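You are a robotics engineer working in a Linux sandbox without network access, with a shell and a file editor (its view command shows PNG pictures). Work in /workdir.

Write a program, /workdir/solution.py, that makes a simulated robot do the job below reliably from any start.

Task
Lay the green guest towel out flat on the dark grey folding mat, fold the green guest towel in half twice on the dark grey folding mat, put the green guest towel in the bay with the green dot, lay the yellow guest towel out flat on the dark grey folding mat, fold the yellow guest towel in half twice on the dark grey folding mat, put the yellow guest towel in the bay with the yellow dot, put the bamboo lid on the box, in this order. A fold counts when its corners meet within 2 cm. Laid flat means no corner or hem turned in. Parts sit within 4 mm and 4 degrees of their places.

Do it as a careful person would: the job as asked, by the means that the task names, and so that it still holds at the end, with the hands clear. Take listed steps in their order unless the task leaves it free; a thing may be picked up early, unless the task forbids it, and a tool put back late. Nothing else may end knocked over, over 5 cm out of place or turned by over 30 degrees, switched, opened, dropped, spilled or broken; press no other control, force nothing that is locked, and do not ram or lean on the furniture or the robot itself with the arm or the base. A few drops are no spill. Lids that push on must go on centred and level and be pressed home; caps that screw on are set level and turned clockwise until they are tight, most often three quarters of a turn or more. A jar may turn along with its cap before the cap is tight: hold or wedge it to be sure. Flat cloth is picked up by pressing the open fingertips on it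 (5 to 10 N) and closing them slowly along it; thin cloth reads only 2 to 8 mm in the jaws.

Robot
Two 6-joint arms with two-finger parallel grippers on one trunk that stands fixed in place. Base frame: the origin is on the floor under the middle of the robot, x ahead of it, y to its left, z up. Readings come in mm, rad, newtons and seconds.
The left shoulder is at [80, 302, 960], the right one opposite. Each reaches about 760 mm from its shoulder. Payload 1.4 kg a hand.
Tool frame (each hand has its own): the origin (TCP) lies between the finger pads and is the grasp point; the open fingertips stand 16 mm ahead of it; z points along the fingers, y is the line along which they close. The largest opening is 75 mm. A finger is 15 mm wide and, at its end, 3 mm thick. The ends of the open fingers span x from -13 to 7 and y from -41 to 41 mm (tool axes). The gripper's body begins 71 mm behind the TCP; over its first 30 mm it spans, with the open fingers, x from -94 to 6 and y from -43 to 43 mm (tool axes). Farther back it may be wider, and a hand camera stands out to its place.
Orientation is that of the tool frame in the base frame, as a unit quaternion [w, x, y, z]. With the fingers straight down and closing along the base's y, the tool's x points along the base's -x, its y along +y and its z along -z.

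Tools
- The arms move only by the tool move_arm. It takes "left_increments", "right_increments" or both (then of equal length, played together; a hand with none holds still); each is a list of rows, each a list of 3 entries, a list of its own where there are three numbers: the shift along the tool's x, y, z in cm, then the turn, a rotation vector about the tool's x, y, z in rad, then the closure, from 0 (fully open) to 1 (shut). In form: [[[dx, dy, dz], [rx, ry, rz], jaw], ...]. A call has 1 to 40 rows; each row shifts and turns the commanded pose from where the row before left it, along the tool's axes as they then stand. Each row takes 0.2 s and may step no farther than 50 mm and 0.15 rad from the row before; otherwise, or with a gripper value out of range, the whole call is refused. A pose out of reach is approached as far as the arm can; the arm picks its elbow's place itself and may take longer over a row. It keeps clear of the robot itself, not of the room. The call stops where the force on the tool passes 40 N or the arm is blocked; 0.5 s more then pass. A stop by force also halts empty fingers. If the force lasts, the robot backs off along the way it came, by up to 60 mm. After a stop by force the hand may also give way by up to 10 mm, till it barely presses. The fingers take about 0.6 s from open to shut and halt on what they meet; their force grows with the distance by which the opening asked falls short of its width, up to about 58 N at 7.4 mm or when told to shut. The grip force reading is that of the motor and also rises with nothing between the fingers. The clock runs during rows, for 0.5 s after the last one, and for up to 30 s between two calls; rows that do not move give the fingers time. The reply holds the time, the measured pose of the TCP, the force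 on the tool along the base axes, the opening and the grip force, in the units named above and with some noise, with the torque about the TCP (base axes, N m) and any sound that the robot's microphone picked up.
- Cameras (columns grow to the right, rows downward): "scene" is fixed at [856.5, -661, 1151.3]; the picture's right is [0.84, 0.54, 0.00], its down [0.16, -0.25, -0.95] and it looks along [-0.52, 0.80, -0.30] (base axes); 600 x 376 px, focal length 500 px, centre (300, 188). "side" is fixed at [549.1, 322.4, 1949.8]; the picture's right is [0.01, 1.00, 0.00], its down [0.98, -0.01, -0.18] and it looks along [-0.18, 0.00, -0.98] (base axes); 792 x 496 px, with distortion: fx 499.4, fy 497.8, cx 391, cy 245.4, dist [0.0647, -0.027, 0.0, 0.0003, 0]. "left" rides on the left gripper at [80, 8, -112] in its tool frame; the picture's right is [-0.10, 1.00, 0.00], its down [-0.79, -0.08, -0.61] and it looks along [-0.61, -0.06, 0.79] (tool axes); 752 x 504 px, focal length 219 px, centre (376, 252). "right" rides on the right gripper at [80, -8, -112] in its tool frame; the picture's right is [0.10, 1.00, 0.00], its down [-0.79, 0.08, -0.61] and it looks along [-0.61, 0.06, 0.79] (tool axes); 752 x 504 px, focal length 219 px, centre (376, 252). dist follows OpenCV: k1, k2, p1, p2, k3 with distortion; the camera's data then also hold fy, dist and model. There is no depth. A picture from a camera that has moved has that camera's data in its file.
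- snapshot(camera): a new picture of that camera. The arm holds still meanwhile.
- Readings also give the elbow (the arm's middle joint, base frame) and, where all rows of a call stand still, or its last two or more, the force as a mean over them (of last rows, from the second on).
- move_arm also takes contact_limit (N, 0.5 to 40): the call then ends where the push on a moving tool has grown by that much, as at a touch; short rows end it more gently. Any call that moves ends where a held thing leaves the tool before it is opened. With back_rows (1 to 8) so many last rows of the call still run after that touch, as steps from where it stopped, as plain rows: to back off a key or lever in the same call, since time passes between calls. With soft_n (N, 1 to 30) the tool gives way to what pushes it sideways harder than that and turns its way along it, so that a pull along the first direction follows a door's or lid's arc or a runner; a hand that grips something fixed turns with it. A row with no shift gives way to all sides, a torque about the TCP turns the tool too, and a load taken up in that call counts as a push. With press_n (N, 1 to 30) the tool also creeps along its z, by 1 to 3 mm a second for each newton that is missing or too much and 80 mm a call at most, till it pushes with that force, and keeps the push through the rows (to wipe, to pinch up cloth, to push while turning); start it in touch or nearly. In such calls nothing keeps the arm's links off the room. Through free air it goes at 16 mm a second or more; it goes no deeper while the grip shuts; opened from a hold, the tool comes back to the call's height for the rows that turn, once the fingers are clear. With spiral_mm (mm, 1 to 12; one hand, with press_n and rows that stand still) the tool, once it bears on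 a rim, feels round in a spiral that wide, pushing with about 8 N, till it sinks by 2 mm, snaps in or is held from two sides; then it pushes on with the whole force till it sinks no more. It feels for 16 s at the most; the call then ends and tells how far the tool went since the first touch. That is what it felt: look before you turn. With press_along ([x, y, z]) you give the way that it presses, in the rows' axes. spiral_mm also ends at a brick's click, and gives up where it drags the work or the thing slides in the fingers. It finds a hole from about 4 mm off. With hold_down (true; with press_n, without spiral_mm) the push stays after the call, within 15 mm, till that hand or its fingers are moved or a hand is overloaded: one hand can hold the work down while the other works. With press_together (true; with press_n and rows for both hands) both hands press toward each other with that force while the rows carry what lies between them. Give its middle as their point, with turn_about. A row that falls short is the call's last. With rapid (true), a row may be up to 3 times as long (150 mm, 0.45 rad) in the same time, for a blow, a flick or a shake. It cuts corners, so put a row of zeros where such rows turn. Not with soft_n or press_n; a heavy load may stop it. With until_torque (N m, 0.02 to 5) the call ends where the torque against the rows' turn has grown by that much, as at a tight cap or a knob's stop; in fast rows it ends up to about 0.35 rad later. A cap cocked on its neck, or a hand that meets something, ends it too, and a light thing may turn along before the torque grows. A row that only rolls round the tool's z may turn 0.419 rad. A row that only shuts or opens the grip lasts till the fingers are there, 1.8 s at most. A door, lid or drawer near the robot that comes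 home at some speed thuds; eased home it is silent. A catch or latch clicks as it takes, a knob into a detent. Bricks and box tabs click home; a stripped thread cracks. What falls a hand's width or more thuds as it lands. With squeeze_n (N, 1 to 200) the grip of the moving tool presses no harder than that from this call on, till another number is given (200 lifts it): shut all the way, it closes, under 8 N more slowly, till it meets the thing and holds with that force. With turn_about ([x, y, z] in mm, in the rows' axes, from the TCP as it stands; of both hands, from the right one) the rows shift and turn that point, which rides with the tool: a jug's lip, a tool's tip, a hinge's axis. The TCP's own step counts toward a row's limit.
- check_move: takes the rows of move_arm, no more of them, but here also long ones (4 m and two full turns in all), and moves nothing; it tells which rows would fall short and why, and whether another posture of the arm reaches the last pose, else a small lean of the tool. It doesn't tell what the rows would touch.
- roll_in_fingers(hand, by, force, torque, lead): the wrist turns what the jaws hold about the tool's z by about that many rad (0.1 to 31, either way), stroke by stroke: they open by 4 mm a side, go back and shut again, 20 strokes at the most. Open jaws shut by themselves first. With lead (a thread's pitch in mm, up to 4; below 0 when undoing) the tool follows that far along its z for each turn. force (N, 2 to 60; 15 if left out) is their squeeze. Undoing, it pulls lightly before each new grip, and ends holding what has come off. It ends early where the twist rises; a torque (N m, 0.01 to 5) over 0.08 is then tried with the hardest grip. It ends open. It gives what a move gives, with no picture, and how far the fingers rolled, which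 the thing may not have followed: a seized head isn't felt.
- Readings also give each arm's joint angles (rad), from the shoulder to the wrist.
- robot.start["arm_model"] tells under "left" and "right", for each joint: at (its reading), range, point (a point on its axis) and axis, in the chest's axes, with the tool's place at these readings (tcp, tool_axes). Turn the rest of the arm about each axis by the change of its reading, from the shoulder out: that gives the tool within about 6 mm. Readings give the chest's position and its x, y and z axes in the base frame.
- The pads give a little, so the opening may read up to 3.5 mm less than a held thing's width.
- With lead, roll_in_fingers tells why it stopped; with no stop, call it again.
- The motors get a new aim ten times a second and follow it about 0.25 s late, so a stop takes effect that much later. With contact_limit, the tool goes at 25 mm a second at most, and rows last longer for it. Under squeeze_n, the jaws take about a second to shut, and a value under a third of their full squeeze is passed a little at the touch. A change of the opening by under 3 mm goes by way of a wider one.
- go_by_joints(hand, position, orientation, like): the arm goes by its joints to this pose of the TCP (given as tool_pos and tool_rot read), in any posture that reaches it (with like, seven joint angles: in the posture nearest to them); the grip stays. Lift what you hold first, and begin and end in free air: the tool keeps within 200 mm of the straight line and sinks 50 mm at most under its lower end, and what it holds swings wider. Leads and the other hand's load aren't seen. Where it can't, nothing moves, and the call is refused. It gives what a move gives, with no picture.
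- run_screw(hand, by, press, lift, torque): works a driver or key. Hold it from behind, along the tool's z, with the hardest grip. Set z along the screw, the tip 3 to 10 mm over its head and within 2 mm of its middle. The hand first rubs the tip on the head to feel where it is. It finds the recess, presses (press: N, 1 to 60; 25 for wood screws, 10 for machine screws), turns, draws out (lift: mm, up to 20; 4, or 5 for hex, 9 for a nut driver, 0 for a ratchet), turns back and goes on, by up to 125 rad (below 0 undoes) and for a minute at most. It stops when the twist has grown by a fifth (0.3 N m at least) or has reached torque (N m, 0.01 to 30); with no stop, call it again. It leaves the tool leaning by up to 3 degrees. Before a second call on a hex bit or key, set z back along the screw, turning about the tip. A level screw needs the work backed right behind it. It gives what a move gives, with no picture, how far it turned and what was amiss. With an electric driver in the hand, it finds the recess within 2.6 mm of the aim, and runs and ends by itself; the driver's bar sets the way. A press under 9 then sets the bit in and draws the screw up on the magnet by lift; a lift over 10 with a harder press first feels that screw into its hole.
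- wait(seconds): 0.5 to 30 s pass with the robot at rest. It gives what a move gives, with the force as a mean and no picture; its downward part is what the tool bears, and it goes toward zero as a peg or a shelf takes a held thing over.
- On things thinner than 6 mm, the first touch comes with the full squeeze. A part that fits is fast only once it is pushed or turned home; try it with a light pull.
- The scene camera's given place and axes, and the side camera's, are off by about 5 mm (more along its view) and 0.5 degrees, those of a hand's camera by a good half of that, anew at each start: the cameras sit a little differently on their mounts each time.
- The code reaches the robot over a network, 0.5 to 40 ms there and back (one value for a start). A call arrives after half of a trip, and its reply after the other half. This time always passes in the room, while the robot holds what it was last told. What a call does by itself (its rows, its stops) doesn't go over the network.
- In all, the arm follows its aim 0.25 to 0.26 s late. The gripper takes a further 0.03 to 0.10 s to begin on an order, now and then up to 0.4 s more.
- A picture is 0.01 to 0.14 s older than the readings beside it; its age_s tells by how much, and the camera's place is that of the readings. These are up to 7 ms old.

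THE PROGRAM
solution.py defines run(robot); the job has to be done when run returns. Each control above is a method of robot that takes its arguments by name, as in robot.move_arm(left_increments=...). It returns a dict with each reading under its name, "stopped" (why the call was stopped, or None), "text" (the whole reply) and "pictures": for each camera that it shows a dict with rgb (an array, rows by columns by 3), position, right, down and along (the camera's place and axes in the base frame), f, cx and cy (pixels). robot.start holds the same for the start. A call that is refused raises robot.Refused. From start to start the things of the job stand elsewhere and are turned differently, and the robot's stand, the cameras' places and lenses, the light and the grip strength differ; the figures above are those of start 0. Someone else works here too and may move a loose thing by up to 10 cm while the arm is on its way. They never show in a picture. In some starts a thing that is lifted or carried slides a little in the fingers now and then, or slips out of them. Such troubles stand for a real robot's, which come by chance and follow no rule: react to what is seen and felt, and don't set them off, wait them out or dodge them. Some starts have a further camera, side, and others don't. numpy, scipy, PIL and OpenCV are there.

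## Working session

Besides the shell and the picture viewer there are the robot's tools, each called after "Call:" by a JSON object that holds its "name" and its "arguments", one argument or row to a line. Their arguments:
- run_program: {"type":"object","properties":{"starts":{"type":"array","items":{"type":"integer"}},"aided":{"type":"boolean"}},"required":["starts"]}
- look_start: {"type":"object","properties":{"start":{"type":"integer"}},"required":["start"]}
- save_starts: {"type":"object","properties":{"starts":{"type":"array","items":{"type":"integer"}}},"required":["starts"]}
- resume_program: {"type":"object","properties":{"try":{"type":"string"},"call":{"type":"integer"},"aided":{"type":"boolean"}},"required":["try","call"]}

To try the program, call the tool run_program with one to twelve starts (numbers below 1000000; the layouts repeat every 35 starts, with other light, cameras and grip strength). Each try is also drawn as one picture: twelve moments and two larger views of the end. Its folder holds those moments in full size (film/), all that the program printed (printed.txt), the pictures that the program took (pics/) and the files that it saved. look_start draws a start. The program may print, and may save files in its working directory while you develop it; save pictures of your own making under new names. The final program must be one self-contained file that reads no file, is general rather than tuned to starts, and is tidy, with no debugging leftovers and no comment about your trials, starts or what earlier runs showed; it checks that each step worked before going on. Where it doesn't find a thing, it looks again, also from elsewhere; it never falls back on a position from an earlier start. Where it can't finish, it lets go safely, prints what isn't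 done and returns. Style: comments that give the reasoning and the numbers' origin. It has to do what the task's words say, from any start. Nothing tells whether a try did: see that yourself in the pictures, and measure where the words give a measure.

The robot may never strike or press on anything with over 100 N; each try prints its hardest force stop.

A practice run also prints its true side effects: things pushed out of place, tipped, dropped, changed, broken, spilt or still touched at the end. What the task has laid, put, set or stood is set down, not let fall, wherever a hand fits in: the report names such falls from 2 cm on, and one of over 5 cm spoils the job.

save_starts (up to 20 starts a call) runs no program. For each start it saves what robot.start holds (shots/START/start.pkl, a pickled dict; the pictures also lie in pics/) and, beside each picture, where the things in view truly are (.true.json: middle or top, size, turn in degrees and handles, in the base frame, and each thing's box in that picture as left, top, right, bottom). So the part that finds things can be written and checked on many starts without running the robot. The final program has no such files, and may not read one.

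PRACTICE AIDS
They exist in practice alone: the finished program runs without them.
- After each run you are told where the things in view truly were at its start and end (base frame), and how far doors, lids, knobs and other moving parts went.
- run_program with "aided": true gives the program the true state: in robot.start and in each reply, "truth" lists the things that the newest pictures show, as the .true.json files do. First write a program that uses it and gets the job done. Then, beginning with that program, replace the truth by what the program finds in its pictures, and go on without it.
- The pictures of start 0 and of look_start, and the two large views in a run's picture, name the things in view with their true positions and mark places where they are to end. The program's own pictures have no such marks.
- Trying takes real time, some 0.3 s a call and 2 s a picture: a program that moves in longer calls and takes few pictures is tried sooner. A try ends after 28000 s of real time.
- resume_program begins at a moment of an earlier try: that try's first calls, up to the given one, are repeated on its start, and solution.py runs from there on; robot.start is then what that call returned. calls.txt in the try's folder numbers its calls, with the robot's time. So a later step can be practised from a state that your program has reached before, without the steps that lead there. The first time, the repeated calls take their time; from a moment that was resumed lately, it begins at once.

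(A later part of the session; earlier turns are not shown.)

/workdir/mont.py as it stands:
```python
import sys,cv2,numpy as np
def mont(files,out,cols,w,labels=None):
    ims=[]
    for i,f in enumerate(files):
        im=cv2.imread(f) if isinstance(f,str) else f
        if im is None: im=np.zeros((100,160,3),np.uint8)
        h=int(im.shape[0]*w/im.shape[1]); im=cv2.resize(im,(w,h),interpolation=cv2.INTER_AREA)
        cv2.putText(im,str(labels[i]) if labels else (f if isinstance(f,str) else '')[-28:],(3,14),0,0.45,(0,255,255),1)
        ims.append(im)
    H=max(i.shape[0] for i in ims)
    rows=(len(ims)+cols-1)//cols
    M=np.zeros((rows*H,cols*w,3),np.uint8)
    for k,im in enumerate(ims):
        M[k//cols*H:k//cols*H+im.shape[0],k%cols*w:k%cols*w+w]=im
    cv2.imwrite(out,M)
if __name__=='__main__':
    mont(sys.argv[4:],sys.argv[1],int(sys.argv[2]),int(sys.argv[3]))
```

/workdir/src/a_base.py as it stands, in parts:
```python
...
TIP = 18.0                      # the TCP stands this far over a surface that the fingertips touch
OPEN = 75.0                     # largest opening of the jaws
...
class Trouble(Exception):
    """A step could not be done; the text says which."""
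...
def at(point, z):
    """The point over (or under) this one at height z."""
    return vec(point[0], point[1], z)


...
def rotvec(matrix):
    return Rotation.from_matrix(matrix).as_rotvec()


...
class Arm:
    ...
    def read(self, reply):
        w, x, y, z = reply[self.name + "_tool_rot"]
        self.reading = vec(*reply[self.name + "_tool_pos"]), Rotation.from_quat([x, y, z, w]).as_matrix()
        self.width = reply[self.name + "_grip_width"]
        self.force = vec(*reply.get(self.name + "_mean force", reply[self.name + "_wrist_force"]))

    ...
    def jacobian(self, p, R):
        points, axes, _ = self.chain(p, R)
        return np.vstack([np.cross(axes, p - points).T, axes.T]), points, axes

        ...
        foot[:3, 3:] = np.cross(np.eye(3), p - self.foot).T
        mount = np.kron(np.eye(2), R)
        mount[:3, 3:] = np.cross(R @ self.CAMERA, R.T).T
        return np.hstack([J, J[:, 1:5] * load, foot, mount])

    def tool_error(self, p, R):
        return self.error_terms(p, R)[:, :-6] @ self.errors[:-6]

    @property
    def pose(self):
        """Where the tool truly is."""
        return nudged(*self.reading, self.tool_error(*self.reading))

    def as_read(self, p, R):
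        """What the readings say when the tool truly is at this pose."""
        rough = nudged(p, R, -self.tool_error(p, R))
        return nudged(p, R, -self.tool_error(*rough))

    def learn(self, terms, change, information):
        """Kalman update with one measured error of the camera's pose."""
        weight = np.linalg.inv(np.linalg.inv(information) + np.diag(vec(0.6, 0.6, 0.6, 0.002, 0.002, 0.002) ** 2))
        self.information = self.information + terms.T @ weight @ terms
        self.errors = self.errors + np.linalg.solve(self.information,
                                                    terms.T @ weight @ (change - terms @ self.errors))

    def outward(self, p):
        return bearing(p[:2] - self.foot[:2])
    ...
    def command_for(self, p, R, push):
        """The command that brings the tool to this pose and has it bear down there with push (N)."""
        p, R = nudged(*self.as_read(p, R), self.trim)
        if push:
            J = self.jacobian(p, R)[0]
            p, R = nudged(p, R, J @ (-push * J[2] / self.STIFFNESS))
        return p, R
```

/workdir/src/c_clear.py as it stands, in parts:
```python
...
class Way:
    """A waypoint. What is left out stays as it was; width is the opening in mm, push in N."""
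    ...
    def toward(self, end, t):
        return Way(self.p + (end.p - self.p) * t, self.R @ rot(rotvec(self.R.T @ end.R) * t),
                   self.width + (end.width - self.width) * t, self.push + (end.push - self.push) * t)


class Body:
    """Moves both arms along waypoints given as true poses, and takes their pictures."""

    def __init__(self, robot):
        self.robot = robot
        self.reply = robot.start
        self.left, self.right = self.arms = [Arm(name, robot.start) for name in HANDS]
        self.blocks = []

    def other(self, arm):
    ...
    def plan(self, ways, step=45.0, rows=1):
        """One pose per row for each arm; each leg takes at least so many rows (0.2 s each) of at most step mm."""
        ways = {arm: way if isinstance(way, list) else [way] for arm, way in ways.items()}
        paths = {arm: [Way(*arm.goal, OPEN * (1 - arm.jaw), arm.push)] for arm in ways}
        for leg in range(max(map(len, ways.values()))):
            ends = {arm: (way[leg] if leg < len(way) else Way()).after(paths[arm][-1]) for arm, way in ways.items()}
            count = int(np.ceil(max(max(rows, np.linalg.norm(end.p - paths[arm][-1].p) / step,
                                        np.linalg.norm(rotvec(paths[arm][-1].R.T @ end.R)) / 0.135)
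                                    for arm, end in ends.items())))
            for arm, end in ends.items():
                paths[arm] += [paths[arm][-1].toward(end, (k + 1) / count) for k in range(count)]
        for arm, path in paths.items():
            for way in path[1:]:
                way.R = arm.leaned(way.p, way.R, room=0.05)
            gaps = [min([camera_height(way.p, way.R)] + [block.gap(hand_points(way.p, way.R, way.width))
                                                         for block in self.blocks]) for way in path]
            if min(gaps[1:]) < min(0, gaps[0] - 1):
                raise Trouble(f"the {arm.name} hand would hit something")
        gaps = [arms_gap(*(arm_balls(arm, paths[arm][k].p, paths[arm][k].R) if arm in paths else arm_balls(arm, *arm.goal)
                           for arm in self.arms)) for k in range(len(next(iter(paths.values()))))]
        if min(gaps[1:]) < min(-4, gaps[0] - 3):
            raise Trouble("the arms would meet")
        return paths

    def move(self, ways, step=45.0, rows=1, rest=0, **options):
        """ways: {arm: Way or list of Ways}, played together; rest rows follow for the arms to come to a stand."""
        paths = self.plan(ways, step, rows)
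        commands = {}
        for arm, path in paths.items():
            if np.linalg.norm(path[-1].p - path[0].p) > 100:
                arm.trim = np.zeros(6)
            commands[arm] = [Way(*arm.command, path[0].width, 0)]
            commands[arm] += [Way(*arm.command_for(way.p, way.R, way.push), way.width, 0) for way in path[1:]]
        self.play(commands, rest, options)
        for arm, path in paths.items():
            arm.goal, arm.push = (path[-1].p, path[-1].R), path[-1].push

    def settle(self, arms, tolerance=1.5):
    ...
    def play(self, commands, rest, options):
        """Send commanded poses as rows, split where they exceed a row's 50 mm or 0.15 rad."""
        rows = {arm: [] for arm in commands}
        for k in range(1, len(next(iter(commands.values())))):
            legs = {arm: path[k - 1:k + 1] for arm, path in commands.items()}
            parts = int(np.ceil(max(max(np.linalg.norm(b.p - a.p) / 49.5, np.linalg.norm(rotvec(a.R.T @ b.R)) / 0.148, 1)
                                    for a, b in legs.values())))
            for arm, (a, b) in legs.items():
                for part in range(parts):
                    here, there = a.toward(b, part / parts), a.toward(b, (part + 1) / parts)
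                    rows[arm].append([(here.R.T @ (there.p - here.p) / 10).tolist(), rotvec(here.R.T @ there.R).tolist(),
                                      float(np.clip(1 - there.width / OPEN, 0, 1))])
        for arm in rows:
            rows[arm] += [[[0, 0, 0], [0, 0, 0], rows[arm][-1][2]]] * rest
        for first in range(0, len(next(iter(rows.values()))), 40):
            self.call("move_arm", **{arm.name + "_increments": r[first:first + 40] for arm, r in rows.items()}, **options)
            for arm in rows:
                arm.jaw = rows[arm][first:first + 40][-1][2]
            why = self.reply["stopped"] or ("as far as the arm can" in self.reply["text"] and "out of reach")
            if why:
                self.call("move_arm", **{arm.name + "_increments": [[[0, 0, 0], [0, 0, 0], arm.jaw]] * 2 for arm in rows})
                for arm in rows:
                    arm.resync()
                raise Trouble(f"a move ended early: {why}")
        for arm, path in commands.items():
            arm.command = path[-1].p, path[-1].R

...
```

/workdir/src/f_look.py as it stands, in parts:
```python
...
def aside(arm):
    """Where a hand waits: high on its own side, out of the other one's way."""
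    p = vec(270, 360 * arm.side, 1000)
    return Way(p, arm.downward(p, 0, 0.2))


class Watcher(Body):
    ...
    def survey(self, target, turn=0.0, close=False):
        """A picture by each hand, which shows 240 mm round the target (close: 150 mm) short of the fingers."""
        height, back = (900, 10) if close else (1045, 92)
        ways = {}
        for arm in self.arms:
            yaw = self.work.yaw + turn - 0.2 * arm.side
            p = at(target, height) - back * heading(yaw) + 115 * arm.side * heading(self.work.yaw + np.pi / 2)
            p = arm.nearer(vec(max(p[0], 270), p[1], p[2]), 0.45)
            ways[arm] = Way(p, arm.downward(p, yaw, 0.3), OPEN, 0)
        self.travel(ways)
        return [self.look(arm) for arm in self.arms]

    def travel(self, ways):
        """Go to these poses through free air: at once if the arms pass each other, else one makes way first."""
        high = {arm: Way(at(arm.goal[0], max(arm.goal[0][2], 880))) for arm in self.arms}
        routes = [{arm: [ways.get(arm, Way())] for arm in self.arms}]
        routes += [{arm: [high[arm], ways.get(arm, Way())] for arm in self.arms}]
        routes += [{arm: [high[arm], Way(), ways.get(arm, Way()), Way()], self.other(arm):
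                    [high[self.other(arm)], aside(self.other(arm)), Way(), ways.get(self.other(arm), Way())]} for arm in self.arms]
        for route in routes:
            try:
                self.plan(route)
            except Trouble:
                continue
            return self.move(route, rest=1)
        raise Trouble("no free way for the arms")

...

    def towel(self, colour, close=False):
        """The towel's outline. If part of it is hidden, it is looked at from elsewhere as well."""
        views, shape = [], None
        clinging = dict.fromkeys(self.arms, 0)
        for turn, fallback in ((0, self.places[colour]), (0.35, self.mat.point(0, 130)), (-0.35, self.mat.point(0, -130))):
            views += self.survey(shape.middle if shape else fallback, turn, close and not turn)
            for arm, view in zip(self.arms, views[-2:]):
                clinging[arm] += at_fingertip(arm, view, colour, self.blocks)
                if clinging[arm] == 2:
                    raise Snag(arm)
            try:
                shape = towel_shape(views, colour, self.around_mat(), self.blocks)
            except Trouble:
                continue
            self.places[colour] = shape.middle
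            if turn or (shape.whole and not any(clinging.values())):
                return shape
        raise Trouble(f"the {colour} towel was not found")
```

```bash
cd /workdir; grep -h "as far as" runs/031_start*/log.txt | sed -E 's/^\[[^]]*\] #[0-9]+ //; s/F \[[^]]*\]//g' | cut -c1-260 | awk '{print}' | sed -E 's/hand out of reach, approached as far as the arm can//' | head -60; echo; grep -h "trouble" runs/031_start*/log.txt | sed -E 's/^\[[^]]*\] +//' | cut -c1-60 | sed -E 's/[0-9]+/N/g' | sort | uniq -c | sort -rn
```

```text
L 18 [290, -88, 832]  w 54.6 0.1 R 18 [495, -92, 830]  w 55.2 0.0 right : row 17 (row 17: the arm would meet the other arm; short by 5.0 mm and 0.035 rad)
L 3 [290, -88, 831]  w 54.6 0.2 R 3 [501, -92, 839]  w 55.2 0.1 left : row 1 (row 1: the arm would meet the other arm; short by 27.0 mm and 0.0 rad) right hand out of reach, approached as far as the arm can: r
L 10 [485, -72, 857]  w 55.0 0.0 R 10 [350, -114, 834]  w 54.6 0.0 left : row 9 (row 9: the arm would meet the other arm; short by 27.0 mm and 0.035 rad) right hand out of reach, approached as far as the arm c
L 11 [486, -73, 853]  w 55.0 0.1 R 11 [358, -110, 831]  w 54.6 0.1 left : row 10 (row 10: the arm would meet the other arm; short by 26.0 mm and 0.035 rad)
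L 11 [486, -72, 858]  w 55.0 0.0 R 11 [357, -108, 841]  w 54.9 0.1 left : row 10 (row 10: the arm would meet the other arm; short by 25.0 mm and 0.035 rad) right hand out of reach, approached as far as the arm
L 11 [492, -76, 851]  w 54.9 0.0 R 11 [358, -111, 832]  w 54.9 0.0 left : row 10 (row 10: the arm would meet the other arm; short by 18.0 mm and 0.017 rad)
L 11 [487, -72, 854]  w 54.9 0.1 R 11 [360, -109, 832]  w 54.9 0.1 left : row 10 (row 10: the arm would meet the other arm; short by 26.0 mm and 0.035 rad)
L 10 [482, -70, 860]  w 54.5 0.1 R 10 [355, -108, 836]  w 54.9 0.0 left : row 9 (row 9: the arm would meet the other arm; short by 32.0 mm and 0.035 rad) right hand out of reach, approached as far as the arm c
L 3 [284, 138, 777]  w 54.9 0.1 R 3 [410, 90, 789]  w 55.1 0.0 right : row 1 (row 1: the arm would meet the other arm; short by 20.0 mm and 0.035 rad)
L 16 [520, 186, 850]  w 56.5 0.1 R 16 [340, 159, 848]  w 56.0 0.0 left : row 14 (row 14: the arm would meet the other arm; short by 16.0 mm and 0.105 rad)
L 3 [519, 186, 850]  w 54.5 0.1 R 3 [339, 157, 844]  w 54.9 0.0 left : row 1 (row 1: the arm would meet the other arm; short by 10.0 mm and 0.0 rad) right hand out of reach, approached as far as the arm can: r
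L 10 [345, 102, 838]  w 54.9 0.0 R 10 [533, 58, 846]  w 55.3 0.2 left : row 9 (row 9: the arm would meet the other arm; short by 9.0 mm and 0.017 rad) right hand out of reach, approached as far as the arm can:
L 10 [345, 102, 856]  w 56.9 0.0 R 10 [522, 50, 863]  w 57.1 0.0 right : row 8 (row 8: the arm would meet the other arm; short by 12.0 mm and 0.017 rad)
L 10 [345, 100, 857]  w 57.8 0.1 R 10 [513, 43, 866]  w 56.9 0.1 right : row 8 (row 8: the arm would meet the other arm; short by 21.0 mm and 0.035 rad)
L 33 [307, -92, 836]  w 54.5 0.1 R 33 [372, -256, 938]  w 67.1 0.1 right : row 22 (row 22: the arm would meet the other arm; short by 9.0 mm and 0.052 rad)
L 2 [239, 316, 875]  w 0.0 43.4 left : row 1 (row 1: the arm would meet the robot's body; short by 19.0 mm and 0.0 rad)
L 2 [522, 104, 774]  w 44.8 0.1 R 2 [519, -99, 774]  w 44.4 0.0 left : row 1 (row 1: the arm can't take that pose from this posture; short by 0.0 mm and 0.052 rad)
L 7 [302, 100, 831]  w 54.9 0.0 R 7 [268, -67, 847]  w 55.2 0.0 right : row 6 (row 6: the arm would meet the other arm; short by 17.0 mm and 0.035 rad)
L 7 [294, 100, 864]  w 55.2 0.1 R 7 [301, -64, 854]  w 54.6 0.1 left : row 6 (row 6: the arm would meet the other arm; short by 36.0 mm and 0.122 rad) right hand out of reach, approached as far as the arm can:
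L 9 [537, -4, 864]  w 57.4 0.0 R 9 [380, -76, 862]  w 58.0 0.1 right : row 7 (row 7: the arm would meet the other arm; short by 5.0 mm and 0.0 rad)
L 2 [377, -117, 830]  w 4.2 35.8 R 2 [549, -100, 828]  w 7.6 11.1 left : row 2 (row 2: the arm would meet the other arm; short by 14.0 mm and 0.0 rad)
L 25 [564, -78, 830]  w 54.9 0.1 R 25 [377, -118, 852]  w 56.8 0.1 right : row 23 (row 23: the arm would meet the other arm; short by 26.0 mm and 0.07 rad)
L 17 [394, -235, 872]  w 7.6 36.9 R 17 [539, -230, 876]  w 8.6 43.2 left : row 2 (row 2: the arm would meet the other arm; short by 19.0 mm and 0.087 rad)
L 5 [377, -232, 827]  w 54.4 0.0 R 5 [563, -228, 838]  w 54.7 0.1 left : row 2 (row 2: the arm would meet the other arm; short by 7.0 mm and 0.0 rad)
L 13 [400, -216, 857]  w 56.5 0.0 R 13 [564, -251, 850]  w 56.9 0.1 right : row 11 (row 11: the arm would meet the other arm; short by 3.0 mm and 0.017 rad)
L 3 [401, -216, 856]  w 55.1 0.0 R 3 [564, -252, 849]  w 54.7 0.1 left : row 1 (row 1: the arm would meet the other arm; short by 10.0 mm and 0.0 rad) right hand out of reach, approached as far as the arm can:
L 10 [528, -41, 870]  w 57.6 0.1 R 10 [366, -99, 856]  w 56.9 0.0 left : row 8 (row 8: the arm would meet the other arm; short by 20.0 mm and 0.035 rad)
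L 9 [543, -47, 854]  w 54.7 0.0 R 9 [370, -100, 849]  w 55.1 0.1 left : row 8 (row 8: the arm would meet the other arm; short by 36.0 mm and 0.07 rad) right hand out of reach, approached as far as the arm can:
L 9 [537, -46, 862]  w 57.2 0.0 R 9 [372, -103, 854]  w 57.6 0.2 left : row 7 (row 7: the arm would meet the other arm; short by 6.0 mm and 0.017 rad)
L 9 [544, -46, 864]  w 58.0 0.1 R 9 [372, -101, 860]  w 57.6 0.0 left : row 7 (row 7: the arm would meet the other arm; short by 4.0 mm and 0.0 rad)
L 9 [539, -42, 863]  w 56.9 0.0 R 9 [373, -102, 856]  w 57.2 0.0 left : row 7 (row 7: the arm would meet the other arm; short by 8.0 mm and 0.017 rad)
L 9 [522, -28, 874]  w 54.7 0.1 R 9 [375, -111, 877]  w 54.7 0.0 left : row 8 (row 8: the arm would meet the other arm; short by 32.0 mm and 0.052 rad) right hand out of reach, approached as far as the arm can
L 9 [532, -36, 872]  w 54.7 0.1 R 9 [376, -107, 872]  w 54.7 0.0 left : row 8 (row 8: the arm would meet the other arm; short by 31.0 mm and 0.052 rad) right hand out of reach, approached as far as the arm can
L 9 [544, -47, 868]  w 54.7 0.0 R 9 [373, -94, 834]  w 54.7 0.0 left : row 8 (row 8: the arm would meet the other arm; short by 40.0 mm and 0.07 rad)
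L 9 [544, -50, 857]  w 54.7 0.1 R 9 [368, -95, 828]  w 55.1 0.0 left : row 8 (row 8: the arm would meet the other arm; short by 36.0 mm and 0.07 rad)
L 9 [537, -44, 865]  w 57.6 0.1 R 9 [372, -102, 856]  w 57.2 0.0 left : row 7 (row 7: the arm would meet the other arm; short by 10.0 mm and 0.017 rad)
L 33 [330, -3, 864]  w 58.7 0.0 R 33 [534, -70, 832]  w 55.4 0.1 left : row 30 (row 30: the arm would meet the other arm; short by 30.0 mm and 0.035 rad)
L 33 [336, -8, 861]  w 58.7 0.1 R 33 [533, -69, 833]  w 55.4 0.1 left : row 30 (row 30: the arm would meet the other arm; short by 25.0 mm and 0.035 rad)
L 14 [560, -62, 844]  w 54.7 0.0 R 14 [410, -89, 841]  w 54.7 0.0 left : row 13 (row 13: the arm would meet the other arm; short by 13.0 mm and 0.017 rad) right hand out of reach, approached as far as the arm 
L 9 [539, -46, 862]  w 57.6 0.1 R 9 [371, -103, 857]  w 58.0 0.1 left : row 7 (row 7: the arm would meet the other arm; short by 5.0 mm and 0.0 rad)
L 17 [534, 109, 852]  w 56.1 0.0 R 17 [333, 91, 850]  w 56.1 0.0 left : row 15 (row 15: the arm would meet the other arm; short by 9.0 mm and 0.052 rad)
L 3 [534, 110, 850]  w 55.2 0.1 R 3 [332, 91, 850]  w 55.2 0.0 left : row 1 (row 1: the arm would meet the other arm; short by 11.0 mm and 0.0 rad) right hand out of reach, approached as far as the arm can: ro
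L 10 [476, 35, 900]  w 59.7 0.1 R 10 [341, -39, 901]  w 60.0 0.0 left : row 7 (row 7: the arm would meet the other arm; short by 31.0 mm and 0.052 rad) right hand out of reach, approached as far as the arm can
L 9 [475, 48, 910]  w 59.7 0.0 R 9 [347, -33, 889]  w 60.3 0.0 left : row 6 (row 6: the arm would meet the other arm; short by 42.0 mm and 0.07 rad)
L 9 [477, 47, 908]  w 60.6 0.0 R 9 [348, -32, 890]  w 60.0 0.0 left : row 6 (row 6: the arm would meet the other arm; short by 40.0 mm and 0.07 rad)
L 9 [479, 44, 906]  w 60.0 0.0 R 9 [348, -34, 889]  w 59.7 0.1 left : row 6 (row 6: the arm would meet the other arm; short by 34.0 mm and 0.052 rad)
L 12 [525, 19, 863]  w 57.0 0.1 R 12 [381, -40, 851]  w 57.0 0.0 left : row 10 (row 10: the arm would meet the other arm; short by 18.0 mm and 0.035 rad)
L 12 [532, 13, 857]  w 56.7 0.0 R 12 [383, -37, 853]  w 57.0 0.0 left : row 10 (row 10: the arm would meet the other arm; short by 4.0 mm and 0.0 rad)
L 12 [530, 16, 859]  w 57.0 0.1 R 12 [384, -38, 853]  w 57.0 0.1 left : row 10 (row 10: the arm would meet the other arm; short by 11.0 mm and 0.017 rad)
L 12 [532, 14, 856]  w 57.0 0.0 R 12 [384, -40, 852]  w 57.3 0.0 left : row 10 (row 10: the arm would meet the other arm; short by 5.0 mm and 0.0 rad)
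L 12 [528, 20, 862]  w 56.7 0.0 R 12 [386, -37, 856]  w 57.0 0.0 left : row 10 (row 10: the arm would meet the other arm; short by 14.0 mm and 0.017 rad)
L 12 [534, 11, 857]  w 56.7 0.1 R 12 [384, -39, 855]  w 57.0 0.1 left : row 10 (row 10: the arm would meet the other arm; short by 4.0 mm and 0.0 rad)
L 12 [533, 13, 856]  w 57.0 0.1 R 12 [384, -38, 853]  w 56.7 0.0 left : row 10 (row 10: the arm would meet the other arm; short by 4.0 mm and 0.0 rad)
L 12 [532, 15, 858]  w 57.0 0.1 R 12 [385, -38, 854]  w 57.3 0.1 left : row 10 (row 10: the arm would meet the other arm; short by 6.0 mm and 0.0 rad)
L 3 [280, 250, 769]  w 55.0 0.1 R 3 [388, 180, 770]  w 55.0 0.6 left : row 2 (row 2: the arm would meet the robot's body; short by 6.0 mm and 0.017 rad)
L 8 [329, 92, 837]  w 55.0 0.0 R 8 [316, -60, 816]  w 54.8 0.1 left : row 7 (row 7: the arm would meet the other arm; short by 4.0 mm and 0.0 rad)
L 7 [325, 93, 837]  w 54.8 0.1 R 7 [315, -57, 843]  w 54.6 0.1 left : row 6 (row 6: the arm would meet the other arm; short by 11.0 mm and 0.017 rad) right hand out of reach, approached as far as the arm can: 
L 7 [326, 92, 839]  w 54.8 0.2 R 7 [316, -56, 846]  w 54.6 0.0 left : row 6 (row 6: the arm would meet the other arm; short by 7.0 mm and 0.017 rad) right hand out of reach, approached as far as the arm can: r
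L 7 [324, 91, 851]  w 55.0 0.1 R 7 [316, -55, 851]  w 54.6 0.0 left : row 6 (row 6: the arm would meet the other arm; short by 24.0 mm and 0.052 rad) right hand out of reach, approached as far as the arm can: 
L 7 [322, 94, 858]  w 55.0 0.0 R 7 [317, -56, 846]  w 54.8 0.0 left : row 6 (row 6: the arm would meet the other arm; short by 27.0 mm and 0.052 rad) right hand out of reach, approached as far as the arm can: 

     57 trouble a move ended early: out of reach
     22 trouble the towel is not in the fingers
     13 trouble the yellow towel does not lie flat
      9 trouble a move ended early: stopped in row N (left hand): th
      3 trouble the towel clings to the right hand
      3 trouble the left hand would hit something
      3 trouble the green towel does not lie flat
      1 trouble no free way for the arms
```

```bash
cd /workdir; grep -h "stopped" runs/031_start*/log.txt | grep -v "trouble\|closing" | cut -c1-150; ls runs/031_start15 | head -20; sed -n 1,12p runs/031_start15/calls.txt | cut -c1-200; grep -l "check_move" *.py
```

```text
[1301/400.6] #227 L 8 [408, 83, 758] F [-5.5, 3.1, 16.5] w 24.6 0.1 R 8 [462, -131, 760] F [-0.7, -0.6, 7.3] w 24.6 0.1 stopped in row 3 (left hand): 
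[134/54.1] #37 L 8 [486, 44, 765] F [-0.6, 0.3, 9.1] w 34.8 0.1 R 8 [367, -100, 765] F [-9.4, -5.9, 25.7] w 35.1 0.1 stopped in row 2 (right hand): th
[945/292.6] #178 L 2 [313, -4, 769] F [0.2, 0.1, -1.3] w 4.5 41.8 stopped in row 1 (right hand): the held thing left the tool; the commanded pose is n
[1511/517.5] #333 R 24 [375, -315, 818] F [-0.1, 0.5, -0.7] w 0.0 43.5 stopped in row 12 (right hand): the held thing left the tool; the commanded pos
[1512/518.5] GAVE UP a move ended early: stopped in row 12 (right hand): the held thing left the tool; the commanded pose is now the measured one
[653/175.1] #108 L 3 [519, 186, 850] F [1.4, 0.7, 0.5] w 54.5 0.1 R 3 [339, 157, 844] F [-0.1, 0.3, 0.2] w 54.9 0.0 left hand out of reach, approached
[1635/461.3] #282 L 8 [280, 34, 765] F [-0.9, 2.2, 9.8] w 44.8 0.2 R 8 [260, -131, 760] F [-8.2, -4.7, 26.2] w 49.0 0.1 stopped in row 1 (right hand):
[2138/631.3] #398 L 8 [308, 111, 762] F [-0.5, 0.6, 9.2] w 35.1 0.1 R 8 [296, -96, 760] F [-8.2, -7.2, 28.5] w 36.2 0.0 stopped in row 2 (right hand):
[156/51.1] #38 L 8 [579, 125, 765] F [-2.8, 1.1, 8.8] w 18.8 0.7 R 8 [422, 129, 764] F [-1.8, -0.5, 9.1] w 21.2 3.1 stopped in row 4 (right hand): the
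[743/243.1] #151 L 3 [283, 109, 766] F [0.0, 0.1, 1.1] w 54.9 0.0 R 3 [273, -87, 770] F [-0.8, 0.0, -0.3] w 54.6 0.3 stopped in row 3 (left hand): the
[772/260.6] #167 L 3 [283, 110, 765] F [-1.5, 0.3, 3.6] w 54.9 0.1 R 3 [269, -90, 764] F [-0.1, -0.9, 1.0] w 54.9 0.1 stopped in row 3 (left hand): th
[790/270.6] #176 L 3 [285, 108, 765] F [-0.5, 0.6, 0.0] w 55.2 0.1 R 3 [270, -91, 768] F [0.6, -0.2, 0.3] w 55.2 0.1 stopped in row 3 (left hand): the
[811/280.9] #185 L 3 [282, 110, 765] F [-2.3, 1.1, 5.5] w 55.2 0.0 R 3 [270, -90, 764] F [-0.2, 0.4, 1.7] w 54.9 0.0 stopped in row 3 (left hand): the
[840/294.8] #197 L 8 [290, 110, 766] F [-10.6, 8.9, 29.7] w 9.0 0.7 R 8 [263, -79, 764] F [-0.9, -0.2, 12.7] w 8.1 10.1 stopped in row 5 (left hand): 
[1068/358.1] #239 L 8 [278, 103, 764] F [-4.1, 3.4, 20.4] w 8.7 0.2 R 8 [292, -71, 763] F [-1.9, -1.7, 13.0] w 7.4 19.4 stopped in row 5 (left hand): 
[1231/410.4] #268 L 8 [349, 44, 766] F [-7.2, 7.6, 23.8] w 18.3 0.2 R 8 [410, -51, 772] F [-1.2, -1.0, 12.0] w 17.4 8.6 stopped in row 4 (left hand): 
[1370/447.7] #290 L 8 [546, 65, 765] F [-0.8, 0.6, 8.3] w 21.4 0.0 R 8 [541, -65, 770] F [-0.4, 0.0, 11.6] w 17.7 7.3 stopped in row 4 (right hand): t
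[1524/483.5] #311 L 8 [552, 41, 770] F [-1.6, 1.3, 10.2] w 18.6 0.1 R 8 [530, -67, 768] F [-1.4, -1.8, 12.8] w 21.4 4.6 stopped in row 4 (right hand):
[922/306.6] #179 L 8 [377, -8, 754] F [-5.6, 5.5, 17.6] w 9.5 0.1 R 8 [541, -64, 766] F [-0.7, -0.6, 10.5] w 8.9 8.6 stopped in row 5 (left hand): the
[626/211.3] #136 L 3 [401, -216, 856] F [-0.8, 1.5, 0.2] w 55.1 0.0 R 3 [564, -252, 849] F [1.3, 0.8, 0.3] w 54.7 0.1 left hand out of reach, approach
[949/323.4] #207 L 9 [522, -28, 874] F [0.0, -0.5, 0.0] w 54.7 0.1 R 9 [375, -111, 877] F [-0.1, 0.1, -0.8] w 54.7 0.0 left hand out of reach, approac
[960/330.9] #214 L 9 [532, -36, 872] F [0.8, -1.1, 0.0] w 54.7 0.1 R 9 [376, -107, 872] F [-0.1, -0.3, -0.3] w 54.7 0.0 left hand out of reach, approa
[266/89.0] #52 L 3 [534, 110, 850] F [1.5, -0.4, 0.4] w 55.2 0.1 R 3 [332, 91, 850] F [-0.4, 0.0, 0.0] w 55.2 0.0 left hand out of reach, approached a
[1410/474.8] #290 L 8 [361, -72, 779] F [-0.6, 2.4, 13.4] w 21.3 0.8 R 8 [276, -155, 763] F [-0.7, -0.9, 8.5] w 18.3 0.2 stopped in row 4 (left hand):
[2139/726.6] #445 L 8 [468, 75, 771] F [-1.1, 0.8, 9.6] w 27.0 0.4 R 8 [395, -48, 768] F [-5.8, -4.4, 18.6] w 27.6 0.2 stopped in row 3 (right hand): 
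[996/299.7] #197 L 3 [306, 103, 766] F [-0.6, 0.6, 1.5] w 55.0 0.0 R 3 [408, 46, 772] F [1.2, 0.6, 0.2] w 55.0 0.1 stopped in row 3 (left hand): the f
[1079/354.5] #248 L 7 [322, 96, 868] F [-0.5, -0.5, 1.0] w 55.0 0.2 R 7 [312, -58, 866] F [0.4, 0.5, -0.1] w 54.8 0.1 left hand out of reach, approach
[1089/362.1] #255 L 8 [316, 98, 879] F [0.5, 0.3, -0.1] w 54.8 0.0 R 8 [310, -64, 879] F [2.1, 0.8, -0.4] w 57.3 0.1 left hand out of reach, approache
[91/34.6] #32 L 8 [567, 61, 762] F [-1.0, 0.1, 10.3] w 35.1 0.1 R 8 [439, -84, 752] F [-6.9, -4.5, 17.7] w 34.8 0.0 stopped in row 2 (right hand): the
[146/57.2] #46 L 8 [563, 63, 762] F [-1.9, 0.9, 9.3] w 17.7 0.0 R 8 [442, -82, 753] F [-8.0, -4.3, 18.2] w 16.9 0.1 stopped in row 4 (right hand): the
[843/343.9] #227 R 8 [268, -395, 769] F [-2.2, 0.4, 21.8] w 0.0 0.1 stopped in row 6 (right hand): the force on the tool passed its limit at 40 N (the
[912/398.7] #264 R 8 [263, -465, 771] F [-1.8, 2.8, 22.6] w 30.9 0.1 stopped in row 3 (right hand): the force on the tool passed its limit at 40 N (th
[1031/483.4] #321 R 8 [266, -395, 769] F [-1.5, 1.3, 22.2] w 18.2 0.0 stopped in row 4 (right hand): the force on the tool passed its limit at 40 N (t
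calls.txt
film
film.png
folds.pkl
log.txt
pics
printed.txt
s001__left.png
s002__right.png
s003__left.png
s004__right.png
s005__left.png
s006__right.png
s007__left.png
s008__right.png
s009__left.png
s010__right.png
s011__left.png
s012__right.png
s013__left.png
1 1.4 s move_arm
2 1.4 s snapshot
3 1.5 s snapshot
4 8.3 s move_arm
5 8.3 s snapshot
6 8.5 s snapshot
7 11.1 s move_arm
8 11.1 s snapshot
9 11.3 s snapshot
10 13.4 s move_arm
11 13.4 s snapshot
12 13.6 s snapshot
```

```bash
cd /workdir; for f in runs/031_start*/log.txt; do grep -B3 "not in the fingers\|would hit" $f | sed -E 's/^\[[^]]*\] +//' | cut -c1-100 | tr '\n' '|' | sed 's/--|/\n/g' | sed "s#^#$(echo $f | sed 's/.*start//; s#/log.txt##') #"; echo; done | grep -v '^$' | cut -c1-260
```

```text
11 closing a move ended early: stopped in row 2 (right hand): the force on the tool passed its limit at|pinch ('l', 3.4, 57.2) ('r', 5.6, 6.6)|taut 220.98 255.0|trouble the left hand would hit something|
11 SHAPE 7 #171 yellow area 0.64 whole open 0.62 top 768|choice 0.23 c1:27 c2:38|pinch ('l', 4.5, 41.2) ('r', 0.0, 0.0)|trouble the towel is not in the fingers|
24 #179 L 8 [377, -8, 754] F [-5.6, 5.5, 17.6] w 9.5 0.1 R 8 [541, -64, 766] F [-0.7, -0.6, 10.5] w 8.9|closing a move ended early: stopped in row 5 (left hand): the force on the tool passed its limit at |pinch ('l', 0.0, 42.6) ('r', 6.2, 55.4)|trouble the tow
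5 SHAPE 23 #371 yellow area 0.48 whole open 0.45 top 784|choice 0.16 c1:18 c0:68|pinch ('l', 9.0, 53.0) ('r', 0.0, 10.3)|trouble the towel is not in the fingers|
7 pinch ('l', 18.7, 49.9)|SHAPE 2 #51 green area 0.32 PART open 0.33 top 790|choice 0.15 c3:36 c2:33|closing the left hand would hit something|pinch ('l', 55.0, 0.1) ('r', 54.8, 0.9)|trouble the left hand would hit something|SHAPE 3 #63 green area 0.33 PART op
9 #32 L 8 [567, 61, 762] F [-1.0, 0.1, 10.3] w 35.1 0.1 R 8 [439, -84, 752] F [-6.9, -4.5, 17.7] w 34.|closing a move ended early: stopped in row 2 (right hand): the force on the tool passed its limit at|pinch ('l', 0.0, 43.7) ('r', 4.2, 6.1)|trouble the towel
9 choice 0.12 c0:193 h1:91|choice 0.06 c0:237|pinch ('r', 0.0, 41.9)|trouble the towel is not in the fingers|
9 choice 0.1 c0:192 h1:90|choice 0.07 c0:237|pinch ('r', 0.0, 43.8)|trouble the towel is not in the fingers|
9 choice 0.09 c1:101 h1:155|choice 0.06 c0:236|pinch ('r', 0.0, 39.5)|trouble the towel is not in the fingers|
9 choice 0.07 c0:193 h1:93|choice 0.06 c0:237|pinch ('r', 0.0, 38.5)|trouble the towel is not in the fingers|
9 choice 0.09 c0:194 h1:94|choice 0.04 c0:238|pinch ('r', 0.0, 43.7)|trouble the towel is not in the fingers|
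9 choice 0.1 c1:99 h1:155|choice 0.09 c0:237|pinch ('r', 0.0, 41.5)|trouble the towel is not in the fingers|
9 #227 R 8 [268, -395, 769] F [-2.2, 0.4, 21.8] w 0.0 0.1 stopped in row 6 (right hand): the force on |closing a move ended early: stopped in row 6 (right hand): the force on the tool passed its limit at|pinch ('r', 0.0, 0.0)|trouble the towel is not in the fi
9 choice 0.14 c0:194 h1:93|choice 0.12 c0:238|pinch ('r', 0.0, 43.6)|trouble the towel is not in the fingers|
9 choice 0.15 c1:154 h1:157|choice 0.11 c0:238|pinch ('r', 0.0, 44.3)|trouble the towel is not in the fingers|
9 #264 R 8 [263, -465, 771] F [-1.8, 2.8, 22.6] w 30.9 0.1 stopped in row 3 (right hand): the force on|closing a move ended early: stopped in row 3 (right hand): the force on the tool passed its limit at|pinch ('r', 0.0, 43.1)|trouble the towel is not in the f
9 choice 0.1 c0:197 h1:98|choice 0.05 c0:238|pinch ('r', 0.0, 43.4)|trouble the towel is not in the fingers|
9 choice 0.09 c1:99 h1:155|choice 0.06 c0:238|pinch ('r', 0.0, 39.8)|trouble the towel is not in the fingers|
9 choice 0.07 c1:100 h1:155|choice 0.06 c1:100|pinch ('r', 0.0, 41.0)|trouble the towel is not in the fingers|
9 choice 0.11 c0:197 h1:98|choice 0.05 c0:238|pinch ('r', 0.0, 43.3)|trouble the towel is not in the fingers|
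9 #321 R 8 [266, -395, 769] F [-1.5, 1.3, 22.2] w 18.2 0.0 stopped in row 4 (right hand): the force on|closing a move ended early: stopped in row 4 (right hand): the force on the tool passed its limit at|pinch ('r', 0.0, 43.0)|trouble the towel is not in the f
9 choice 0.17 c0:198 h1:97|choice 0.06 c0:238|pinch ('r', 0.0, 43.6)|trouble the towel is not in the fingers|
9 choice 0.18 c1:154 h1:157|choice 0.05 c1:154|pinch ('r', 0.0, 43.9)|trouble the towel is not in the fingers|
9 choice 0.24 c0:238 h1:142|choice 0.11 c0:238|pinch ('r', 0.0, 39.8)|trouble the towel is not in the fingers|
```

```bash
cd /workdir; cat seq.py; cat first.py | head -30; cat mock.py | head -60
```

```text
"""top views of the logged shapes: seq.py RUN first last [cols]"""
import sys,glob,pickle
from dev import *
from mont import mont
from top import view,topview
ims=[];lab=[]
for spec in sys.argv[2:]:
    r,a,b=spec.split(':'); run=glob.glob('runs/'+r)[0]
    S=pickle.load(open(run+'/shots.pkl','rb'))
    for f in pickle.load(open(run+'/shapes.pkl','rb')):
        if not int(a)<=f['n']<=int(b): continue
        mid=f['C'].mean(0) if len(f['C']) else f['middle']
        g,im=topview(view(run,S,f['views'][0]),mid,np.pi,(190,190),745,1.0); im=np.ascontiguousarray(im)
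        for k,c in enumerate(g.cells(f['C']) if len(f['C']) else []): cv2.putText(im,str(k),(int(c[1])-4,int(c[0])+4),0,0.5,(0,0,255),2)
        for p,k in f['grips']:
            c=g.cells(p[None])[0]; cv2.circle(im,(int(c[1]),int(c[0])),8,(255,0,0) if k else (255,255,0),2)
        ims.append(im); lab.append('%s #%d'%(r.replace('_start','/'),f['n']))
cols=int(sys.argv[1]); mont(ims,'view/a.png',cols,1500//cols,lab)
import sys,glob,pickle
from dev import *
from mont import mont
from top import view,topview
ims=[];lab=[]
for run in sorted(glob.glob('runs/'+sys.argv[1]+'*')):
    S=pickle.load(open(run+'/shots.pkl','rb')); st=pickle.load(open(run+'/states.pkl','rb')); d=st[min(st)]
    i=[k for k,s in enumerate(S) if 'fit' in s][0]; mat=Block(*d['mat']); T={t['name']:t for t in S[i+1]['truth']}; m=[t for n,t in T.items() if 'mat' in n][0]
    own=lambda p:(np.array(p,float)-m['top'])@rot(UP*np.radians(m['yaw']+90))@mat.R.T+mat.p
    g,a=topview(view(run,S,i+1),mat.p,np.pi,(210,320),745,1.3); g,b=topview(view(run,S,i+2),mat.p,np.pi,(210,320),745,1.3)
    im=a.copy(); h=im.shape[1]//2; im[:,h:]=b[:,h:]
    for n,t in T.items():
        if 'guest' in n:
            for k,c in enumerate(g.cells(own(t['own_corners']))): cv2.putText(im,str(k),(int(c[1])-4,int(c[0])+4),0,0.5,(0,0,255),2)
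    ims.append(im); lab.append(run[5:])
mont(ims,'view/a.png',3,490,lab)
from dev import *
import vis
class Mock:
    """follows commands exactly; no pictures"""
    class Refused(Exception): pass
    def __init__(s,n):
        s.start=vis.start(n); s.r={k:v for k,v in s.start.items() if k not in('pictures',)}; s.r.update(stopped=None,text=''); s.t=0; s.hold=4.0
    def move_arm(s,**k):
        for h in HANDS:
            rows=k.get(h+'_increments')
            if not rows: continue
            w,x,y,z=s.r[h+'_tool_rot']; R=Rotation.from_quat([x,y,z,w]).as_matrix(); p=vec(*s.r[h+'_tool_pos'])
            for d,t,j in rows: p=p+R@vec(*d)*10; R=R@rot(t)
            x,y,z,w=Rotation.from_matrix(R).as_quat(); s.r[h+'_tool_rot']=[w,x,y,z]; s.r[h+'_tool_pos']=p.tolist(); s.r[h+'_grip_width']=max(75*(1-j),s.hold); n=len(rows)
        s.r['time']+=n*.2+.5
        return dict(s.r)
def job(n):
    m=Mock(n); j=TOP(m); j.note=lambda *a:None
    T=lambda n: vis.truth(m.start,n)
    j.mat=Block(T('folding mat')['top'],np.radians(T('folding mat')['yaw']+90),MAT,TABLE)
    j.box=Block(T('towel box')['centre'],np.radians(T('towel box')['yaw']+90),CASE,BOX_TOP); j.lid=Block(T('lid')['centre'],np.radians(T('lid')['yaw']+90),CASE,TABLE+13); j.blocks=[j.box,j.lid]
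    j.work=j.choose_work(np.array(T('yellow g')['centre'])); j.look=lambda a:None
    return j
```

```bash
cd /workdir; python first.py 031
```

```text
(no output)
```

View /workdir/view/a.png

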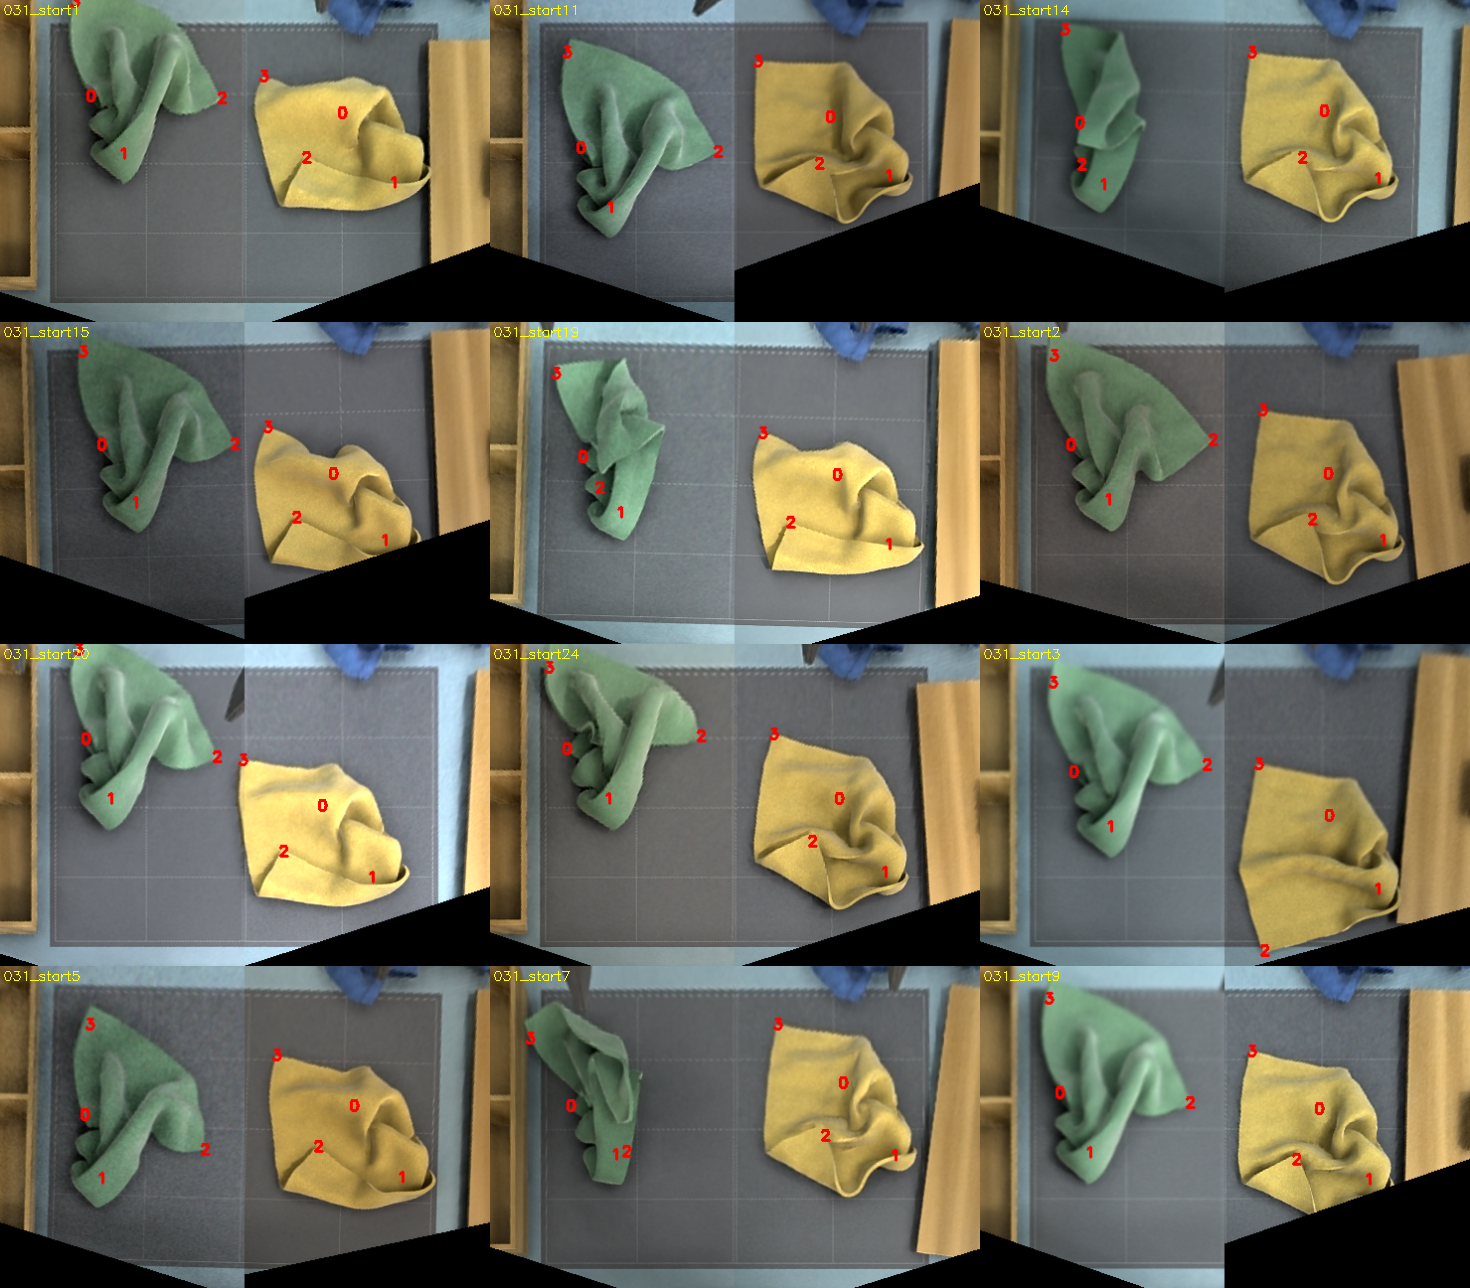

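```bash
cd /workdir; cp -r src src_031; python - <<'E'
import re
def sub(f,a,b,n=1):
    s=open(f).read(); assert s.count(a)>=1,(f,a); open(f,'w').write(s.replace(a,b) if n==0 else s.replace(a,b,n))
A='src/a_base.py'
sub(A,'''        self.width = reply[self.name + "_grip_width"]
''','''        self.width, self.squeeze = reply[self.name + "_grip_width"], reply[self.name + "_grip_force"]
''')
sub(A,'''    def as_read(self, p, R):''','''    @property
    def tip(self):
        """The point between the fingertips."""
        p, R = self.pose
        return p + TIP * R[:, 2]

    def give(self):
        """By how many mm the hand gives way for each newton that pushes it up."""
        return float((self.jacobian(*self.reading)[0][2] ** 2 / self.STIFFNESS).sum())

    def as_read(self, p, R):''')
C='src/c_clear.py'
sub(C,'''np.linalg.norm(rotvec(paths[arm][-1].R.T @ end.R)) / 0.135)''','''np.linalg.norm(rotvec(paths[arm][-1].R.T @ end.R)) / max(0.135, step / 333))''')
sub(C,'''    def move(self, ways, step=45.0, rows=1, rest=0, **options):
        """ways: {arm: Way or list of Ways}, played together; rest rows follow for the arms to come to a stand."""
        paths = self.plan(ways, step, rows)
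        commands = {}
        for arm, path in paths.items():
            if np.linalg.norm(path[-1].p - path[0].p) > 100:
                arm.trim = np.zeros(6)
            commands[arm] = [Way(*arm.command, path[0].width, 0)]
            commands[arm] += [Way(*arm.command_for(way.p, way.R, way.push), way.width, 0) for way in path[1:]]
        self.play(commands, rest, options)
        for arm, path in paths.items():
            arm.goal, arm.push = (path[-1].p, path[-1].R), path[-1].push
''','''    def allows(self, ways):
        """Whether these waypoints keep clear of the things on the table and, as the robot says, of the robot."""
        try:
            self.plan(ways)
            rows = {}
            for arm, path in self.plan(ways, step=150).items():
                path = commands_along(arm, path)
                rows[arm.name + "_increments"] = [row(a, b) for a, b in zip(path, path[1:])]
            return "would fall short" not in self.robot.check_move(**rows)["text"]
        except (Trouble, self.robot.Refused):
            return False

    def move(self, ways, step=45.0, rows=1, rest=0, **options):
        """ways: {arm: Way or list of Ways}, played together; rest rows follow for the arms to come to a stand."""
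        paths = self.plan(ways, step, rows)
        for arm, path in paths.items():
            if np.linalg.norm(path[-1].p - path[0].p) > 100:
                arm.trim = np.zeros(6)
        self.play({arm: commands_along(arm, path) for arm, path in paths.items()}, rest, options)
        for arm, path in paths.items():
            arm.goal, arm.push = (path[-1].p, path[-1].R), path[-1].push
''')
sub(C,'''                for part in range(parts):
                    here, there = a.toward(b, part / parts), a.toward(b, (part + 1) / parts)
                    rows[arm].append([(here.R.T @ (there.p - here.p) / 10).tolist(), rotvec(here.R.T @ there.R).tolist(),
                                      float(np.clip(1 - there.width / OPEN, 0, 1))])
''','''                rows[arm] += [row(a.toward(b, part / parts), a.toward(b, (part + 1) / parts)) for part in range(parts)]
''')
sub(C,'''class Body:
''','''def commands_along(arm, path):
    """The commands that take an arm along a path of true poses, the first of which is its present one."""
    return [Way(*arm.command, path[0].width, 0)] + [Way(*arm.command_for(way.p, way.R, way.push), way.width, 0)
                                                    for way in path[1:]]


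def row(here, there):
    """The row of move_arm that leads from one command to the next."""
    return [(here.R.T @ (there.p - here.p) / 10).tolist(), rotvec(here.R.T @ there.R).tolist(),
            float(np.clip(1 - there.width / OPEN, 0, 1))]


class Body:
''')
F='src/f_look.py'
s=open(F).read(); a=s.index('    def travel(self, ways):'); b=s.index('    def towel(self, colour')
s=s[:a]+'''    def route(self, ways, then=()):
        """Waypoints through free air to these poses, after which the poses in then can follow; None if there are none.

        A hand that has no part in it is put aside. The arms go at once if they pass each other, else one makes way.
        """
        ways = {arm: ways.get(arm) or aside(arm) for arm in self.arms}
        high = {arm: Way(at(arm.goal[0], max(arm.goal[0][2], 880))) for arm in self.arms}
        routes = [{arm: [ways[arm]] for arm in self.arms}, {arm: [high[arm], ways[arm]] for arm in self.arms}]
        routes += [{arm: [high[arm], Way(), ways[arm], Way()], other: [high[other], aside(other), Way(), ways[other]]}
                   for arm, other in (self.arms, self.arms[::-1])]
        for route in routes:
            if self.allows({arm: route[arm] + [poses.get(arm, Way()) for poses in then] for arm in self.arms}):
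                return route
        return None

    def reach(self, ways):
        route = self.route(ways)
        if route is None:
            raise Trouble("no free way for the arms")
        self.move(route, rest=1)

'''+s[b:]
s=s.replace('self.travel(ways)','self.reach(ways)')
open(F,'w').write(s)
E
grep -n "travel" src/*.py
```

```text
src/g_flat.py:124:        self.travel({caught: Way(top - TIP * above[:, 2], above, 0), other: Way(below - 120 * at(beside[:, 2], 0), beside, OPEN)})
```

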